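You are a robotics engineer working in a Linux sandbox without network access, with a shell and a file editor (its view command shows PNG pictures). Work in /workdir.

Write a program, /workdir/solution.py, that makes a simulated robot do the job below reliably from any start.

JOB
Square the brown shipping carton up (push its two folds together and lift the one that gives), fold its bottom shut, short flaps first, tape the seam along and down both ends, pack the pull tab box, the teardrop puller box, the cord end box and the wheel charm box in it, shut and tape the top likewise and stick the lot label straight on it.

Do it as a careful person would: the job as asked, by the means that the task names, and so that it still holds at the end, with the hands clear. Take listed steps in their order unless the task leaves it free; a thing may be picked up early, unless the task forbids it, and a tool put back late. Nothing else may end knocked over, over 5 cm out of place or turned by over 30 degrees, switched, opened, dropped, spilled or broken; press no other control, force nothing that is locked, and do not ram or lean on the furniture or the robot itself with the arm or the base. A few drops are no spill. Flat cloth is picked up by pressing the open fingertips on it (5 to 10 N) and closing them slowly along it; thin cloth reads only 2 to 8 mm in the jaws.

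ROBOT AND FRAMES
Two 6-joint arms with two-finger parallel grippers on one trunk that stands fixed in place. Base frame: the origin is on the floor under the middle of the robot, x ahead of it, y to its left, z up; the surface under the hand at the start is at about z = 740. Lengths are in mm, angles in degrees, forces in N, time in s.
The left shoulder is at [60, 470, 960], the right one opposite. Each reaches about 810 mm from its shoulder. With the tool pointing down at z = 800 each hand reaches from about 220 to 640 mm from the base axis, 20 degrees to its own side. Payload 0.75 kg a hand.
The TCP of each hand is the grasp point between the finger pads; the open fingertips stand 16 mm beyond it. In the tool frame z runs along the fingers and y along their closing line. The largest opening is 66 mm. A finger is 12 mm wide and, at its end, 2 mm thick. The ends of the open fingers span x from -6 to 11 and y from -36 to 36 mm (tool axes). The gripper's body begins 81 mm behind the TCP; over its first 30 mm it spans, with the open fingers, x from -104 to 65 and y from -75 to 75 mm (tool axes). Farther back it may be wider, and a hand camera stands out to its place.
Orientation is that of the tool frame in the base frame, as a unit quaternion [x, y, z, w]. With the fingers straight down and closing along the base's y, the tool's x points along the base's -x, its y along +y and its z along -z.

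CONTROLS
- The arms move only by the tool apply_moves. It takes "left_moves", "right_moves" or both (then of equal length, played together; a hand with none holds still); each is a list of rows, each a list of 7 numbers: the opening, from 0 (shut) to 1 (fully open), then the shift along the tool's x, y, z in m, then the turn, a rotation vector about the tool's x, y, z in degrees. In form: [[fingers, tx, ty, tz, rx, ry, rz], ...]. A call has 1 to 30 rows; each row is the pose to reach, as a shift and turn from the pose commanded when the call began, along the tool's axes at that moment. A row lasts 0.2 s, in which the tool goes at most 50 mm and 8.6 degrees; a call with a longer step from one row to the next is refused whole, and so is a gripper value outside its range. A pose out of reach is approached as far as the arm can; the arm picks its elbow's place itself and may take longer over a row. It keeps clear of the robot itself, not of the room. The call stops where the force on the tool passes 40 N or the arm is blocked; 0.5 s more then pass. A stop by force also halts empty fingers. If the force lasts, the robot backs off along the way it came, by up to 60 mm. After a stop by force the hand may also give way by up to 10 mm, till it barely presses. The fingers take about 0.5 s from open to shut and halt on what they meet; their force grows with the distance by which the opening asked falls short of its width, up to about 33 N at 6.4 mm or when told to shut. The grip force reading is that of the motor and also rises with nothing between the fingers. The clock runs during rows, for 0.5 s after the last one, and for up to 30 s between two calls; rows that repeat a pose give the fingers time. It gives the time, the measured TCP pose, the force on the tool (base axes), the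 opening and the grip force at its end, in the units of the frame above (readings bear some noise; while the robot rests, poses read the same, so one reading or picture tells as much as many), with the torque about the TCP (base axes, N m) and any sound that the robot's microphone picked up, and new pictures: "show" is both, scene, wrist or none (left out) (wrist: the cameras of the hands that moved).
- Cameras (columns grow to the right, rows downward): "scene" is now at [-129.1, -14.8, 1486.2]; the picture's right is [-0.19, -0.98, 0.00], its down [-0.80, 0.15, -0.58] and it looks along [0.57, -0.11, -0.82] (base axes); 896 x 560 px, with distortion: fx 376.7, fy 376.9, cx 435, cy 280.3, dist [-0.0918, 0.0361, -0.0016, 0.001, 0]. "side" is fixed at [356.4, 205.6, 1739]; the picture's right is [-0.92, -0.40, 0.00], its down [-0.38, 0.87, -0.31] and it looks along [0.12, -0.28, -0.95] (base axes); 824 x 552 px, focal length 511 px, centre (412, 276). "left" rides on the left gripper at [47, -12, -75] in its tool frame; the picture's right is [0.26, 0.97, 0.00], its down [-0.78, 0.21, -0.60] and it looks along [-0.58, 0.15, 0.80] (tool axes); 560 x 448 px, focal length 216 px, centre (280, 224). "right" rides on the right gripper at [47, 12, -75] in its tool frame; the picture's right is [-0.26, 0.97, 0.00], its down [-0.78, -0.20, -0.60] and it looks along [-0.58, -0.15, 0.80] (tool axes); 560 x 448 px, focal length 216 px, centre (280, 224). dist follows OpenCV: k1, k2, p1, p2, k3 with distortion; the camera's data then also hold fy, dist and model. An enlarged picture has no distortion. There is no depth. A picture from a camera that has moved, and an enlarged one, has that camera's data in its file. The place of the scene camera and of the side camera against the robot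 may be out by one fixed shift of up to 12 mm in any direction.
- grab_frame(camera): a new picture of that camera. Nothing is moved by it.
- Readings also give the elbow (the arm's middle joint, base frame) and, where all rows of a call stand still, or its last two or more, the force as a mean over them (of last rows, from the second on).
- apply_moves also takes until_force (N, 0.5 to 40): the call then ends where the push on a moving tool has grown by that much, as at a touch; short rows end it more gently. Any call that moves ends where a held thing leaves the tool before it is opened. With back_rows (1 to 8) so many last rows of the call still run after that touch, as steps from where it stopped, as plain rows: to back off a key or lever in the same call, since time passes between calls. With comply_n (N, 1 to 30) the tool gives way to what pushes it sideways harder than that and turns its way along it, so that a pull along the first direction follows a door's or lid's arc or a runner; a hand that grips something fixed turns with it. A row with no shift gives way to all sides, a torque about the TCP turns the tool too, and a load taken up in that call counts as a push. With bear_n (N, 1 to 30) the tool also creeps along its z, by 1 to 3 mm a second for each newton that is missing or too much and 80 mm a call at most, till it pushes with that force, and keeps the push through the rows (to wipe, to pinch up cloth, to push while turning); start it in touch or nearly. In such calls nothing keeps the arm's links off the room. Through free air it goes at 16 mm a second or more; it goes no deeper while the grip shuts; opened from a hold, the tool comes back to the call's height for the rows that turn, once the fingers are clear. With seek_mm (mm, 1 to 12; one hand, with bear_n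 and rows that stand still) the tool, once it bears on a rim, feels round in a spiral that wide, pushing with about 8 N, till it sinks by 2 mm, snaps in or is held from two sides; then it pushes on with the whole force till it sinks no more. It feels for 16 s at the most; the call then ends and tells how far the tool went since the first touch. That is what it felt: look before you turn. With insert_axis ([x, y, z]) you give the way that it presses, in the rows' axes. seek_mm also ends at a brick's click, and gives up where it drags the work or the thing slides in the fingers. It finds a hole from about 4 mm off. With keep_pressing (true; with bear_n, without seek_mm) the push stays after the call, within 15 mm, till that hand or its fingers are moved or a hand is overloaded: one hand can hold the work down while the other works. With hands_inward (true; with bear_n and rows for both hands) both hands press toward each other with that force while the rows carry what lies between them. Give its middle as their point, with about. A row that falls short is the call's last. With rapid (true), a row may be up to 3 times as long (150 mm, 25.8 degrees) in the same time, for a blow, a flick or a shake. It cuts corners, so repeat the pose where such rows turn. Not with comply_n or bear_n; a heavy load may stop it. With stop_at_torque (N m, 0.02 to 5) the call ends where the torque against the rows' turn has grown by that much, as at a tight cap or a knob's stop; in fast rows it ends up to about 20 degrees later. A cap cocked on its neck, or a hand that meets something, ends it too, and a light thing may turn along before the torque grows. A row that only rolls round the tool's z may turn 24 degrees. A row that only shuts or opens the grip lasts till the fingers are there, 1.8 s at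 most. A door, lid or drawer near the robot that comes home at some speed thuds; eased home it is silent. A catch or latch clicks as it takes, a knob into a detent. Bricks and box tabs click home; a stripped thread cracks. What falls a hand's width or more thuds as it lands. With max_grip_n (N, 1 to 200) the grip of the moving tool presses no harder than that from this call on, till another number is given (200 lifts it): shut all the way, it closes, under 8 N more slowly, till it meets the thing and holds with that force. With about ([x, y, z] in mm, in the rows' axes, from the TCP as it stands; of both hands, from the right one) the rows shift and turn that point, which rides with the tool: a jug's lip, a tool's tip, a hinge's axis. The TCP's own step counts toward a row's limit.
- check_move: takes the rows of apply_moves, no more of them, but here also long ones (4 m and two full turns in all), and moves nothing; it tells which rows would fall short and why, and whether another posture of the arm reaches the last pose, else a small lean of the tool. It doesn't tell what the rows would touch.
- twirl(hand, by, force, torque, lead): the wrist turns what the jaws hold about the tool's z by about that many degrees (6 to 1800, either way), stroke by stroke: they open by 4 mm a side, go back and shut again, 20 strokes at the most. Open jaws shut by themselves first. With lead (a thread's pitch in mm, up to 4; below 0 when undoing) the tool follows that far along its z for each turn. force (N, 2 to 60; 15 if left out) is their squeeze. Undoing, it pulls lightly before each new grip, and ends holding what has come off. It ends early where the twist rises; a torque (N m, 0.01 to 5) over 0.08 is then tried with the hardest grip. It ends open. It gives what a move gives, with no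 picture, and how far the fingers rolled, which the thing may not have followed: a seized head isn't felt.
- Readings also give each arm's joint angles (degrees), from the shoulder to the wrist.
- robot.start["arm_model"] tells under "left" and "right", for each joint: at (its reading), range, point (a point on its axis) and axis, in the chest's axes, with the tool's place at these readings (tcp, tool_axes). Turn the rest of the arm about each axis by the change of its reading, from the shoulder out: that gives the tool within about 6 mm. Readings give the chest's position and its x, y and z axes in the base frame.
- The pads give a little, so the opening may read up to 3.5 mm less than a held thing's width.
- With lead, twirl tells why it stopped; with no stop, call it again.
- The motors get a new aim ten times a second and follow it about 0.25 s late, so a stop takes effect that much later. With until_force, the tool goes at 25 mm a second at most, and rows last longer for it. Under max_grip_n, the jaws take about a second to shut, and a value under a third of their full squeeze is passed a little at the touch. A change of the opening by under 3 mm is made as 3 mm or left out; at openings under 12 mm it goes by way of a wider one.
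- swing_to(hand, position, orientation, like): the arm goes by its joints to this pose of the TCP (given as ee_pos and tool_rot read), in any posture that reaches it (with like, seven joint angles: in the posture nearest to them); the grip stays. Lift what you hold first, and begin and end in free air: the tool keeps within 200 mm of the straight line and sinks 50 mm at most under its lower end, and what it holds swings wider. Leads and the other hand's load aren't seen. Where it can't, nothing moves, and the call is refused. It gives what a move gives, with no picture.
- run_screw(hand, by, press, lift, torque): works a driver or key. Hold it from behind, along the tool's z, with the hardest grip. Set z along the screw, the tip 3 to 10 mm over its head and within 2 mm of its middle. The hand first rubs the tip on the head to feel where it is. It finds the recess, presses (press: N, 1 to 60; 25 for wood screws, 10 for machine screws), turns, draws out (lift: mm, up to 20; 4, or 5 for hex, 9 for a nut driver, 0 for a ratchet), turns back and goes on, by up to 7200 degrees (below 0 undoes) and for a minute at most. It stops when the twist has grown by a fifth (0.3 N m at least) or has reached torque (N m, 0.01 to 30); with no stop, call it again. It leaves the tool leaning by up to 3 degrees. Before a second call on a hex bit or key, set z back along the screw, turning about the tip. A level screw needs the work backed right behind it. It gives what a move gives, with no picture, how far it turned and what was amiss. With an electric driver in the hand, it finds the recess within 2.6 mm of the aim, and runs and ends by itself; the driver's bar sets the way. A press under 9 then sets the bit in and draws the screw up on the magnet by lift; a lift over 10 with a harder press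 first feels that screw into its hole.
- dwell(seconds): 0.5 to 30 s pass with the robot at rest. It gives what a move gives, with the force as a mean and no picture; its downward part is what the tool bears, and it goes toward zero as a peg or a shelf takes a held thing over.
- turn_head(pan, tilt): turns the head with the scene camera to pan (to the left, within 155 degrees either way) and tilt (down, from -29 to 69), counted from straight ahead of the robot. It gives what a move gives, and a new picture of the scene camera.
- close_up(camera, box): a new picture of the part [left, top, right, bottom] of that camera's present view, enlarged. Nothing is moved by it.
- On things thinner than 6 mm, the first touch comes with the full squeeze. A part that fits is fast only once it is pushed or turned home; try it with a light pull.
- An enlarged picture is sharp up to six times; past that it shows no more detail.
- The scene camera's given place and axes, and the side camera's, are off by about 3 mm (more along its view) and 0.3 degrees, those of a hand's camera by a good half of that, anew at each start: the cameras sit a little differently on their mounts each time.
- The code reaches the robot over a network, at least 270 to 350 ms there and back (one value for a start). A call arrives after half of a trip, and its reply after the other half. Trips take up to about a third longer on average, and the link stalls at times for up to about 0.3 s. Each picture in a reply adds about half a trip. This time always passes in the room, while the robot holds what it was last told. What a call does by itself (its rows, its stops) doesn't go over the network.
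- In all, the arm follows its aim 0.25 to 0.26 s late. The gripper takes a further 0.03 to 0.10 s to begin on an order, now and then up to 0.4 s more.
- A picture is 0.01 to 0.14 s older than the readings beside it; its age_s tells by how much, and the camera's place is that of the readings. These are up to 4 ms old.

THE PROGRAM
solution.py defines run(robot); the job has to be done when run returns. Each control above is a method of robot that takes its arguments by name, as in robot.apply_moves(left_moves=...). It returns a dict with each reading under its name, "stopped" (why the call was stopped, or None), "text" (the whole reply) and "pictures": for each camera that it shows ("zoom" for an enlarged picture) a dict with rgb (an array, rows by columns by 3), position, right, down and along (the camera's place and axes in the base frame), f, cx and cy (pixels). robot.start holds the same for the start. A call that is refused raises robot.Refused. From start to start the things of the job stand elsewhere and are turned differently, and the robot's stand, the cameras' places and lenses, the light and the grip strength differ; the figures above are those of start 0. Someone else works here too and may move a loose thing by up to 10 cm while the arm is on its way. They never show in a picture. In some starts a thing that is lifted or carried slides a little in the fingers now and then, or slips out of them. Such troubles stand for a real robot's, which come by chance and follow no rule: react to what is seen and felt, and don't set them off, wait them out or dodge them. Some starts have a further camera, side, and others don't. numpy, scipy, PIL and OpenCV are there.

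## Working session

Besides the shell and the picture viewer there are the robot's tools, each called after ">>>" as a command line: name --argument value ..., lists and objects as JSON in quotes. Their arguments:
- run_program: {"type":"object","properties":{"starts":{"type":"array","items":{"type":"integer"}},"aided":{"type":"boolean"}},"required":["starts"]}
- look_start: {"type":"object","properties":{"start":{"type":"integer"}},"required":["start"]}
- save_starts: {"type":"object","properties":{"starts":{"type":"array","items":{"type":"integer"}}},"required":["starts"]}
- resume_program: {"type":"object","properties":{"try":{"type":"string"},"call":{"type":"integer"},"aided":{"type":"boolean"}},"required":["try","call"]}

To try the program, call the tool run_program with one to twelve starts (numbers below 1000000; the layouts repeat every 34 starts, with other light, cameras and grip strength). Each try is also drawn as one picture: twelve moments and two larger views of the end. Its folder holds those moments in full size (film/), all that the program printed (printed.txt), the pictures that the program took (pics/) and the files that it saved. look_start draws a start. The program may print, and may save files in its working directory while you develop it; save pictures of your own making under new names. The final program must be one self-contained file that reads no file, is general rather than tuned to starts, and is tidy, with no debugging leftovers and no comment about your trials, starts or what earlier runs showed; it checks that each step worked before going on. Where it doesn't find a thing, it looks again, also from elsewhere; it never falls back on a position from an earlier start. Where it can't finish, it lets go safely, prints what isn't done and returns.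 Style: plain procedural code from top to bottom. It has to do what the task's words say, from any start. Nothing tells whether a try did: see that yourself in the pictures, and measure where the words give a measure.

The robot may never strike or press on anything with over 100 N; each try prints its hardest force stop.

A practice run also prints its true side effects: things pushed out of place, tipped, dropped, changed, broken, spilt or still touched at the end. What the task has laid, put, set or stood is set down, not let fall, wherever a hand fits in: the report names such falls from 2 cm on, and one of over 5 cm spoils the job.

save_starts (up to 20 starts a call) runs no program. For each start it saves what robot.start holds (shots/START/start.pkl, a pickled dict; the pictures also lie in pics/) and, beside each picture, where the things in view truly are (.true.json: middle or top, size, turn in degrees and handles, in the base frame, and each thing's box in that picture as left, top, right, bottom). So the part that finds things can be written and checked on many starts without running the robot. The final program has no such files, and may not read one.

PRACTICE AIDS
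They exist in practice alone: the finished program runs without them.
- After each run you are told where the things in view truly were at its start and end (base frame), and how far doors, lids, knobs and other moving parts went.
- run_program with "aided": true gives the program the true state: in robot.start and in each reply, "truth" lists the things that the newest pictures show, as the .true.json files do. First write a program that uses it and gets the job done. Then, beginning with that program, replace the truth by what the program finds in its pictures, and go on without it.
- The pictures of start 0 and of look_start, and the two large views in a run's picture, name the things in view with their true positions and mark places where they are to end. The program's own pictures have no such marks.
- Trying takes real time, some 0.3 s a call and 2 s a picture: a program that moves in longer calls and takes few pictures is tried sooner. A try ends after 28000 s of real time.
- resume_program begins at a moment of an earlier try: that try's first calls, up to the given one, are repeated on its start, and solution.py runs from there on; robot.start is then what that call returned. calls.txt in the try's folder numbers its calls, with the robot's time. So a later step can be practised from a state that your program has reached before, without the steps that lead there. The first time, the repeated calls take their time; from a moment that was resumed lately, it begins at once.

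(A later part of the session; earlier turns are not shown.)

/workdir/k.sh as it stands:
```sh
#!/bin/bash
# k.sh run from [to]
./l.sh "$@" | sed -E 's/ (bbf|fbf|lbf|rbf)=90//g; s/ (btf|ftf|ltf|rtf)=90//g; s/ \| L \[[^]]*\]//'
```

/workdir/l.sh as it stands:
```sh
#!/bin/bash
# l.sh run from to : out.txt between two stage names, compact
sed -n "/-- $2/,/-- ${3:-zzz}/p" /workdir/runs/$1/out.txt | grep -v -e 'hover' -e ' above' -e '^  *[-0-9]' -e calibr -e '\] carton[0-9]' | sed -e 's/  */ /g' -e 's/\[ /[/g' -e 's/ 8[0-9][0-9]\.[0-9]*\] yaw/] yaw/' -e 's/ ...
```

```bash
cd /workdir; echo 34; sed -n '/-- park/,/-- square/p;/-- packp/,$p' runs/088_start34/out.txt | cut -c1-130 | grep -v above; grep -e slide_box -e take_box runs/088_start34/log.txt | tail -12 | cut -c1-170; echo 42;  sed -n '/-- park/,/-- square/p;/-- packp/,$p' runs/088_start42/out.txt | cut -c1-130 | grep -v above; tail -22 runs/088_start42/log.txt | cut -c1-190
```

```text
34
[104] -- park
[114] hover wheel [-5.2 -2.9  0.5] [ 1.4 -4.3  1. ]
[124] lifted wheel in hand [ 10.4   3.6 -14. ] tilt 0 w 51.9
[139] parked wheel [ 4. -4.  1.]
[152] hover teard [-3.  -3.3  0. ] [ 0.6 -4.3  0.5]
Trying again, as the teardrop puller box was not gripped.
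[171] search teardrop puller box
[189] hover teard [-3.6 -2.3  0.5] [ 1.1 -3.9  1. ]
[200] lifted teard in hand [12.5  3.3 -5. ] tilt 9 w 53.8
[219] parked teard [ 3. -2.  1.]
[232] hover pull  [-2.4 -2.2  0. ] [-0.1 -4.1  0.5]
[243] lifted pull  in hand [  9.    3.5 -14.3] tilt 0 w 51.9
[260] parked pull  [4. 0. 1.]
[270] hover cord  [-4.6 -1.4  0.5] [-0.7 -0.3  1. ]
[283] lifted cord  in hand [-0.8  0.7 -6.7] tilt 0 w 51.0
[299] parked cord  [2. 1. 0.]
[310] -- square
[830] -- packp
[846] slid pull  [ 0.8 -2.9  1. ]
Trying again, as there is no room to grip the pull tab box.
[871] slid pull  [ 1.2 -2.9  1. ]
Trying again, as there is no room to grip the pull tab box.
[894] slid pull  [ 1.4 -2.9  1. ]
TROUBLE Trouble('there is no room to grip the pull tab box') ['run:2101', 'job:2084', 'attempt:1584', 'pack_box:1475', 'park_box:1
864 pack_box:1475 park_box:1871 slide_box:1858 settle:315 l [461 287 786] e[1.3 -0.7 1.3] r[-0 0 0] F[-1 1 -9] w0.0 q[25 21 117 -0 19 1]
865 pack_box:1475 park_box:1871 slide_box:1858 settle:315 l [461 287 786] e[0.7 0.5 0.9] r[-0 -0 0] F[9 -5 -5] w0.0 q[25 21 118 -1 19 2]
866 pack_box:1475 park_box:1871 slide_box:1858 settle:315 l [461 287 786] e[-3 -0.7 -1.4] r[-0 1 -0] F[1 -2 4] w0.0 q[25 21 118 -0 19 1]
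869 pack_box:1475 park_box:1871 slide_box:1859 l [461 287 789] e[-0.5 -2.7 0.5] r[-0 0 -0] F[0 1 -8] w0.0 q[26 21 117 -0 20 1]
871 pack_box:1475 park_box:1871 slide_box:1860 l [461 287 864] e[-0.5 -2.2 0.7] r[-0 0 -0] F[0 1 -6] w0.0 q[25 11 114 0 33 0]
881 pack_box:1475 park_box:1871 slide_box:1853 hover:875 l [446 292 1000] e[0.6 0.6 -1.3] r[0 0 0] F[-1 1 2] w0.0 q[25 -2 103 0 57 0]
883 pack_box:1475 park_box:1871 slide_box:1853 hover:876 l [448 290 868] e[-0.8 -0.2 -0.3] r[0 -0 -0] F[1 0 5] w65.9 q[26 8 117 -1 32 2]
887 pack_box:1475 park_box:1871 slide_box:1857 l [461 287 786] e[0.4 1.4 -0.1] r[0 -0 0] F[2 -2 5] w0.0 q[25 21 118 -1 19 2]
888 pack_box:1475 park_box:1871 slide_box:1858 settle:315 l [461 287 786] e[-0.2 -0.8 -1.1] r[-0 -0 -0] F[0 -2 4] w0.0 q[25 21 118 -1 19 1]
889 pack_box:1475 park_box:1871 slide_box:1858 settle:315 l [461 287 786] e[0.5 0.1 0.7] r[0 0 0] F[1 0 -9] w0.0 q[25 21 118 -1 19 3]
892 pack_box:1475 park_box:1871 slide_box:1859 l [461 287 789] e[0.2 -0.8 2.1] r[0 0 -0] F[-0 1 -8] w0.0 q[25 21 117 -1 20 2]
894 pack_box:1475 park_box:1871 slide_box:1860 l [461 287 864] e[0.3 -1.6 0.7] r[0 0 0] F[1 2 -7] w0.0 q[26 11 114 -1 33 2]
42
[80] -- park
[92] hover teard [-2.6 -0.6 -0.5] [-1.5  1.5  0. ]
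[101] lifted teard in hand [  6.5  -1.9 -11.8] tilt 0 w 51.8
[119] parked teard [ 2. -2.  0.]
[130] hover wheel [-2.7 -0.3  0.5] [0.9 0.9 1. ]
[143] lifted wheel in hand [ 11.1  -0.6 -13.5] tilt 1 w 51.8
[162] parked wheel [5. 0. 0.]
[173] search cord end box
[202] hover cord  [-3.8  0.1  0. ] [-3.8  0.1  0. ]
[215] lifted cord  in hand [ 13.2   2.1 -13.2] tilt 0 w 51.1
[232] parked cord  [ 3. -2.  1.]
[234] search cord end box
[254] hover pull  [-2.4  0.   0. ] [-1.2  1.3  0.5]
[266] lifted pull  in hand [  9.3  -2.2 -13.7] tilt 1 w 51.8
[284] parked pull  [2. 3. 0.]
[295] -- square
[805] -- packp
[813] hover pull  [-2.8 -0.8  0. ] [1.6 0.7 0. ]
Trying again, as the pull tab box was not gripped.
[832] search pull tab box
Trying again, as the pull tab box was not found.
[862] search pull tab box
TROUBLE Trouble('the pull tab box was not found') ['run:2101', 'job:2084', 'attempt:1584', 'pack_box:1475', 'park_box:1867', 'find
813 pack_box:1476 take_box:1803 hover:876 l [507 300 830] e[1.4 -1 -1.3] r[0 -0 0] F[2 0 4] w66.0 q[13 30 90 23 57 -89]
816 pack_box:1476 take_box:1808 l [512 273 786] e[2.2 1.1 1.2] r[-0 -0 -0] F[-10 3 3] w66.0 q[16 36 88 24 52 -89]
817 pack_box:1476 take_box:1809 settle:315 l [512 273 786] e[1.2 -0.3 -0.3] r[-0 -0 1] F[14 -3 -6] w66.0 q[16 36 89 25 52 -88]
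818 pack_box:1476 take_box:1809 settle:315 l [512 273 786] e[-1.7 -0.2 -0.3] r[0 0 -0] F[4 -2 -6] w66.0 q[16 36 89 25 53 -89]
820 pack_box:1476 take_box:1809 settle:315 l [512 273 786] e[0.9 -0.4 0.6] r[-0 -0 -0] F[14 -4 -6] w66.0 q[16 36 89 25 52 -89]
825 pack_box:1476 take_box:1810 l [512 273 760] e[0.1 -0.1 -1.6] r[-0 -0 -1] F[1 -0 3] w0.0 q[16 40 89 26 49 -91]
830 let_go:1572 l [512 288 1000] e[1.7 1.2 2.2] r[0 -0 0] F[2 -1 -5] w0.0 q[14 22 69 19 84 -77] | r [240 -520 1040] e[2.1 0.6 1.9] r[-0 0 -0] F[-1 0 0] w65.8 q[-14 -32 120 -0 92 -14]
834 pack_box:1475 park_box:1867 find:857 sightings:848 rest:818 l [513 289 1002] e[0.1 0.2 0.3] r[-0 -0 -0] F[15 -3 1] w0.0 q[14 22 69 19 84 -77]
838 pack_box:1475 park_box:1867 find:857 sightings:848 rest:819 l [240 520 1040] e[-1.2 -0.5 -1.4] r[-0 0 0] F[6 1 3] w0.0 q[-14 -33 120 0 93 -14]
842 pack_box:1475 park_box:1867 find:857 sightings:852 l [330 360 1050] e[2.8 -0.8 -0.6] r[-0 -0 -0] F[-8 2 -5] w0.0 q[11 -11 102 17 91 -19]
844 pack_box:1475 park_box:1867 find:857 sightings:854 rest:818 l [330 360 1050] e[3 -0.9 -0.4] r[-0 -0 -0] F[-6 2 -3] w0.0 q[11 -11 102 17 91 -19]
847 pack_box:1475 park_box:1867 find:857 sightings:854 rest:819 l [240 520 1040] e[0.1 -2.4 -1 ] r[-0 0 0] F[7 1 3] w0.0 q[-13 -32 120 -0 93 -13]
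851 pack_box:1475 park_box:1867 find:857 sightings:852 r [330 -160 1050] e[1.5 0.5 -0.6] r[0 0 -0] F[-7 -5 -4] w65.8 q[37 -3 98 25 67 -30]
853 pack_box:1475 park_box:1867 find:857 sightings:854 rest:818 r [330 -160 1050] e[1.7 0.7 -0.4] r[0 -0 -0] F[-6 -6 -3] w65.8 q[37 -3 98 25 67 -30]
858 pack_box:1475 park_box:1867 find:857 sightings:854 rest:819 r [240 -520 1040] e[-0.3 -0.3 0.6] r[-0 0 0] F[-5 2 -6] w65.8 q[-14 -32 121 -0 92 -15]
859 let_go:1572 l [240 520 1040] e[-1.6 -2.4 -2.4] r[0 0 0] F[4 -1 1] w0.0 q[-13 -33 120 -0 93 -13] | r [240 -520 1040] e[-0.1 -0.6 0.9] r[-0 0 0] F[-4 2 -5] w65.8 q[-14 -32 121 -0 92 -15]
866 pack_box:1475 park_box:1867 find:857 sightings:852 l [330 360 1050] e[1.6 0.2 2.2] r[-0 -0 0] F[-8 2 -4] w0.0 q[11 -12 102 17 91 -19]
868 pack_box:1475 park_box:1867 find:857 sightings:854 rest:818 l [330 360 1050] e[1.7 0.1 2.5] r[-0 -0 0] F[-7 2 -4] w0.0 q[11 -12 102 17 91 -19]
871 pack_box:1475 park_box:1867 find:857 sightings:854 rest:819 l [240 520 1040] e[-2.6 1.5 -1.6] r[-0 0 0] F[7 1 4] w0.0 q[-14 -33 120 0 93 -14]
876 pack_box:1475 park_box:1867 find:857 sightings:852 r [330 -160 1050] e[-0.1 0.8 1.4] r[0 0 0] F[-7 -6 -4] w65.8 q[38 -3 98 25 68 -29]
877 pack_box:1475 park_box:1867 find:857 sightings:854 rest:818 r [330 -160 1050] e[0.1 1 1.6] r[-0 -0 0] F[-6 -5 -2] w65.8 q[38 -3 98 25 68 -29]
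882 pack_box:1475 park_box:1867 find:857 sightings:854 rest:819 r [240 -520 1040] e[-0.2 0.8 0.5] r[-0 0 -0] F[-5 2 -5] w65.8 q[-14 -33 121 -0 92 -14]
```

```bash
cd /workdir; echo 35; CUT=130 ./k.sh 088_start35 gunt | grep -v 'gun true' | head -40; grep tape_wall runs/088_start35/log.txt | tail -12 | cut -c1-200 | sed 's/tape_up:[0-9]* //'
```

```text
35
[1225] -- gunt
[1251] gun37 [-1.6 0.6 -0.4 -0.9 4.5 0.2] share 0.62
[1259] gun39 [-2.3 0.8 0. -0.7 4.3 -0. ] share 0.63
gun t=1268 d [-1.7 4.1] yaw 0.1 R [-1.2 -0.8 -1.4] roller [-138.1 -3.
 >> heard: rip
[1271] wall-46 F 4.3 w 22.4 pry 0.0
[1273] wall-46 F 4.1 w 23.4 pry -3.5
[1275] wall-46 F 4.2 w 24.6 pry -7.7
[1276] wall-46 F 4.8 w 25.6 pry -11.5
[1278] wall-46 F 4.9 w 26.2 pry -13.5
[1279] wall-46 F 5.3 w 26.6 pry -15.5
 >> heard: rip
[1281] wall-30 F 5.0 w 26.9 pry -15.5
 >> heard: rip
[1283] wall-14 F 4.8 w 26.9 pry -15.5
 >> heard: rip
[1285] wall2 F 3.9 w 26.9 pry -15.5
[1286] wall2 F 4.3 w 26.9 pry -17.5
Trying again, as the tape gun was held up.
 >> heard: snap
[1295] gun40 [-4.9 0.7 -0.2 -0.9 3.2 0.7] share 0.66
[1336] gun41 [-4.2 0.6 -1. -1.2 5. 0. ] share 0.63
[1344] gun43 [-5.3 0.6 -0.7 -0.8 5.1 0.1] share 0.61
gun t=1353 d [-0.4 4.1] yaw -0.1 R [-1.2 -0.6 1.2] roller [-139.1 -5.
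 >> heard: rip
[1357] wall-46 F 4.2 w 22.4 pry 0.0
[1358] wall-46 F 4.0 w 23.4 pry -4.0
[1360] wall-46 F 4.4 w 24.6 pry -8.8
[1362] wall-46 F 5.1 w 25.3 pry -12.1
[1363] wall-46 F 5.0 w 25.9 pry -14.1
[1365] wall-46 F 5.4 w 26.2 pry -16.1
 >> heard: rip
[1367] wall-30 F 4.8 w 26.9 pry -16.1
 >> heard: rip
[1368] wall-14 F 4.8 w 26.9 pry -16.1
 >> heard: rip
[1370] wall2 F 3.4 w 26.6 pry -16.1
Trying again, as the tape gun was held up.
 >> heard: snap
[1380] gun44 [-8.1 0.8 -1.4 -1.1 4.4 0.5] share 0.62
1370 tape_seam:1321 tape_wall:1295 r [426 -213 838] e[-3.1 13 6.9] r[2 0 1] F[3 -3 -12] w26.6 q[38 -4 141 -160 45 7]
1372 tape_seam:1321 tape_wall:1295 r [426 -213 838] e[-13.4 31 11.6] r[5 1 3] F[4 1 -2] w21.8 q[39 -4 141 -162 45 14]
1438 tape_seam:1321 tape_wall:1295 r [426 -213 790] e[-4.6 8.3 0.6] r[-0 -0 2] F[2 -4 -14] w22.4 q[39 7 143 -163 56 -7]
1439 tape_seam:1321 tape_wall:1295 r [426 -213 790] e[-4.5 9.7 1.5] r[-0 -0 3] F[3 -4 -10] w23.7 q[39 6 143 -164 56 -2]
1441 tape_seam:1321 tape_wall:1295 r [426 -213 790] e[-2.2 8.1 3 ] r[-1 -1 3] F[6 -1 -6] w25.0 q[38 6 143 -164 57 2]
1443 tape_seam:1321 tape_wall:1295 r [426 -213 790] e[0.1 5.8 3.3] r[-1 -2 2] F[6 -1 -2] w25.6 q[38 6 144 -165 57 5]
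1444 tape_seam:1321 tape_wall:1295 r [426 -213 790] e[-0.3 3.8 2.9] r[-1 -2 2] F[7 -1 -3] w26.2 q[38 6 144 -165 57 7]
1446 tape_seam:1321 tape_wall:1295 r [426 -213 790] e[0.8 0.9 1.9] r[-2 -1 2] F[4 -3 -2] w26.6 q[38 6 144 -165 57 9]
1448 tape_seam:1321 tape_wall:1295 r [426 -213 806] e[-1.8 2.9 -2.8] r[-1 -0 2] F[3 -5 -17] w26.9 q[37 4 143 -164 53 9]
1449 tape_seam:1321 tape_wall:1295 r [426 -213 822] e[-1.8 3.6 -1.5] r[0 0 1] F[4 -4 -18] w26.9 q[37 0 143 -162 50 8]
1451 tape_seam:1321 tape_wall:1295 r [426 -213 838] e[-2.5 12.6 6.6] r[2 0 1] F[2 -4 -11] w26.9 q[38 -3 141 -161 45 8]
1453 tape_seam:1321 tape_wall:1295 r [426 -213 838] e[-14.1 32.4 11 ] r[5 1 3] F[-1 2 -6] w21.8 q[39 -4 141 -161 46 14]
```

```bash
cd /workdir; echo 36; sed -n '/-- flip/,$p' runs/088_start36/out.txt | cut -c1-200 | head -20; grep -e turn_over -e let_go runs/088_start36/log.txt | cut -c1-290 | sed 's/turn_over:[0-9]* //' | head -18
```

```text
36
[936] -- flip
[936] carton25 [381.5 -98.8  21.2  -0.3] share 0.88
   >> stopped in row 2 (left hand): the force on the tool passed its limit at 40 N (the readings are from after the stop); the commanded pose is now the measured one
Trying again, as stopped in row 2 (left hand): the force on the tool passed its limit at 40 N (the readings are from after the stop); the commanded pose is now the measured one.
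[958] carton26 [381.4 -98.7  21.2  -0.4] share 0.88
   >> stopped in row 3 (left hand): the force on the tool passed its limit at 40 N (the readings are from after the stop); the commanded pose is now the measured one
Trying again, as stopped in row 3 (left hand): the force on the tool passed its limit at 40 N (the readings are from after the stop); the commanded pose is now the measured one.
[975] carton27 [381.5 -98.8  21.2  -0.3] share 0.88
   >> stopped in row 6 (left hand): the force on the tool passed its limit at 40 N (the readings are from after the stop); the commanded pose is now the measured one
TROUBLE Trouble('stopped in row 6 (left hand): the force on the tool passed its limit at 40 N (the readings are from after the stop); the commanded pose is now the measured one') ['run:2101', 'job:208
573 let_go:1572 l [240 520 1040] e[1 1.3 0.7] r[-0 0 -0] F[1 2 0] w29.2 q[-14 -30 120 0 91 -14] | r [240 -520 1040] e[-2.5 -1 0.4] r[-0 0 -0] F[2 -0 -0] w52.6 q[-16 -33 122 -0 91 -16]
720 tape_up:1357 let_go:1572 l [335 -16 1000] e[1.7 1.5 1.8] r[-0 -0 0] F[1 -1 -5] w45.4 q[59 21 74 4 57 -9]
944 take_carton:1413 l [322 54 970] e[-1.5 0.6 -0.9] r[0 0 -0] F[-6 6 2] w65.9 q[47 10 132 145 46 36] | r [441 -252 970] e[-0.7 0.2 0.7] r[-0 -0 0] F[-10 -1 2] w65.9 q[3 33 90 68 101 68]
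946 take_carton:1414 l [335 21 828] e[-1.4 2.6 2.4] r[-0 0 0] F[-7 10 16] w65.9 q[49 40 123 155 63 23] | r [428 -218 828] e[0.5 0.1 0.9] r[0 -0 0] F[-8 -2 5] w65.9 q[7 50 91 70 91 51]
947 take_carton:1415 settle:315 l [335 21 828] e[2.6 0.8 2.2] r[-1 1 1] F[-10 17 23] w65.9 q[49 40 122 155 63 24]
948 take_carton:1415 settle:315 l [335 21 828] e[2 0.2 2.9] r[-1 1 0] F[-10 18 25] w65.9 q[49 40 122 155 63 24]
952 take_carton:1416 l [341 18 831] e[-0.2 0.3 0.7] r[-0 -0 0] F[5 -5 -10] w65.9 q[49 40 121 155 63 24] | r [428 -216 827] e[-0.3 0.1 0.4] r[-0 0 0] F[-9 -0 4] w65.9 q[8 50 92 70 91 52]
956 let_go:1572 l [327 60 1000] e[0.5 0.8 0.5] r[0 -0 -0] F[-1 0 -7] w65.9 q[46 5 131 141 42 42] | r [446 -257 1000] e[1.4 -1.4 1.9] r[0 -0 -0] F[1 -0 -6] w65.9 q[2 31 87 69 103 72]
961 take_carton:1413 l [322 54 970] e[0.2 1.3 -1.4] r[-0 -0 0] F[-0 0 5] w65.9 q[47 11 132 145 47 35] | r [441 -252 970] e[0.5 -1.3 0.1] r[-0 -0 -0] F[1 0 4] w65.9 q[3 33 90 69 101 67]
963 take_carton:1414 l [335 21 828] e[0.3 0.7 2.1] r[-0 -0 0] F[-3 6 7] w65.9 q[49 40 123 155 63 23] | r [428 -218 828] e[1.7 1.7 -1 ] r[-0 -1 0] F[-4 -1 4] w65.9 q[8 50 91 70 91 52]
964 take_carton:1415 settle:315 l [335 21 828] e[1.7 1.1 2.7] r[-0 0 0] F[-8 12 18] w65.9 q[49 40 122 155 63 23] | r [428 -218 828] e[0.3 -0.2 1.4] r[0 0 -0] F[11 2 -9] w65.9 q[7 50 92 70 92 52]
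965 take_carton:1415 settle:315 l [335 21 828] e[2.1 0.2 1.9] r[-0 1 0] F[-10 17 23] w65.9 q[49 40 122 155 63 24]
969 take_carton:1416 l [342 19 830] e[0.2 0.1 1 ] r[-0 -0 0] F[4 -5 -10] w65.9 q[49 40 121 155 62 25] | r [426 -214 829] e[0.1 0 0.1] r[-0 -0 -0] F[-8 -1 4] w65.9 q[8 50 92 71 91 52]
973 let_go:1572 l [328 61 1000] e[0.2 -1.1 0.2] r[-0 -0 0] F[-0 1 -8] w65.9 q[46 5 131 140 41 43] | r [444 -254 1000] e[2.7 -1.3 0.3] r[-0 -0 -0] F[1 0 -5] w65.9 q[2 31 88 69 102 72]
977 take_carton:1413 l [322 54 970] e[-0.2 0 -0.4] r[0 -0 0] F[2 -1 4] w65.9 q[47 10 132 145 46 36] | r [441 -252 970] e[0.2 -0.9 1.2] r[-0 -0 -0] F[1 -0 4] w65.9 q[3 33 90 69 101 67]
979 take_carton:1414 l [335 21 828] e[-0.7 2.3 2.7] r[-0 -0 -0] F[-7 10 14] w65.9 q[49 40 123 155 63 23] | r [428 -218 828] e[0.4 0.5 1.3] r[0 -0 0] F[-8 -1 6] w65.9 q[7 50 92 70 91 51]
980 take_carton:1415 settle:315 l [335 21 828] e[5.2 1.4 2.3] r[-1 1 1] F[-9 16 22] w65.9 q[49 40 122 155 63 24]
982 take_carton:1415 settle:315 l [335 21 828] e[5.7 1.5 2.1] r[-1 1 1] F[0 6 18] w65.9 q[49 40 122 155 63 24]
```

```bash
cd /workdir && ls && wc -l dev/*.py
```

```text
__pycache__
b.sh
dev
dev_bak_1400
k.sh
l.sh
o.sh
pics
r.sh
runs
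shots
solution.py
start0
v
     1 dev/_state.py
    30 dev/c1.py
    39 dev/c2.py
    55 dev/cal1.py
   367 dev/core.py
   169 dev/dbg.py
    65 dev/dry.py
    13 dev/e1.py
    14 dev/e10.py
    16 dev/e11.py
    19 dev/e12.py
    26 dev/e13.py
    29 dev/e14.py
    33 dev/e15.py
    35 dev/e16.py
    33 dev/e17.py
    27 dev/e18.py
    18 dev/e19.py
    14 dev/e2.py
     7 dev/e20.py
    37 dev/e21.py
    15 dev/e22.py
     9 dev/e23.py
     9 dev/e24.py
    14 dev/e25.py
     7 dev/e26.py
    25 dev/e27.py
    18 dev/e28.py
    26 dev/e29.py
    17 dev/e3.py
    20 dev/e30.py
    38 dev/e31.py
    26 dev/e32.py
    32 dev/e33.py
    16 dev/e34.py
    12 dev/e35.py
    38 dev/e36.py
    27 dev/e37.py
    14 dev/e38.py
    21 dev/e39.py
    18 dev/e4.py
    15 dev/e40.py
    15 dev/e5.py
    20 dev/e6.py
    43 dev/e7.py
    16 dev/e8.py
    39 dev/e9.py
    11 dev/ed.py
   271 dev/find.py
    18 dev/fitk.py
    31 dev/fric.py
    14 dev/kin.py
    20 dev/lay.py
   137 dev/lib0.py
    14 dev/m1.py
    53 dev/m2.py
    10 dev/mont.py
    12 dev/off.py
    17 dev/offl.py
    30 dev/ol.py
   466 dev/prep.py
    18 dev/rect.py
    28 dev/srch.py
    27 dev/srch2.py
    42 dev/srch3.py
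   609 dev/steps.py
    11 dev/sweep.py
    48 dev/t1.py
    14 dev/t10.py
    32 dev/t11.py
    13 dev/t12.py
    10 dev/t13.py
    11 dev/t14.py
    10 dev/t15.py
    18 dev/t16.py
     9 dev/t17.py
     7 dev/t18.py
    14 dev/t2.py
    23 dev/t3.py
    11 dev/t4.py
    14 dev/t5.py
    21 dev/t6.py
    23 dev/t7.py
    14 dev/t8.py
    12 dev/t9.py
     7 dev/tp.py
   173 dev/vision.py
   119 dev/vision0.py
    30 dev/win.py
  4069 total
```

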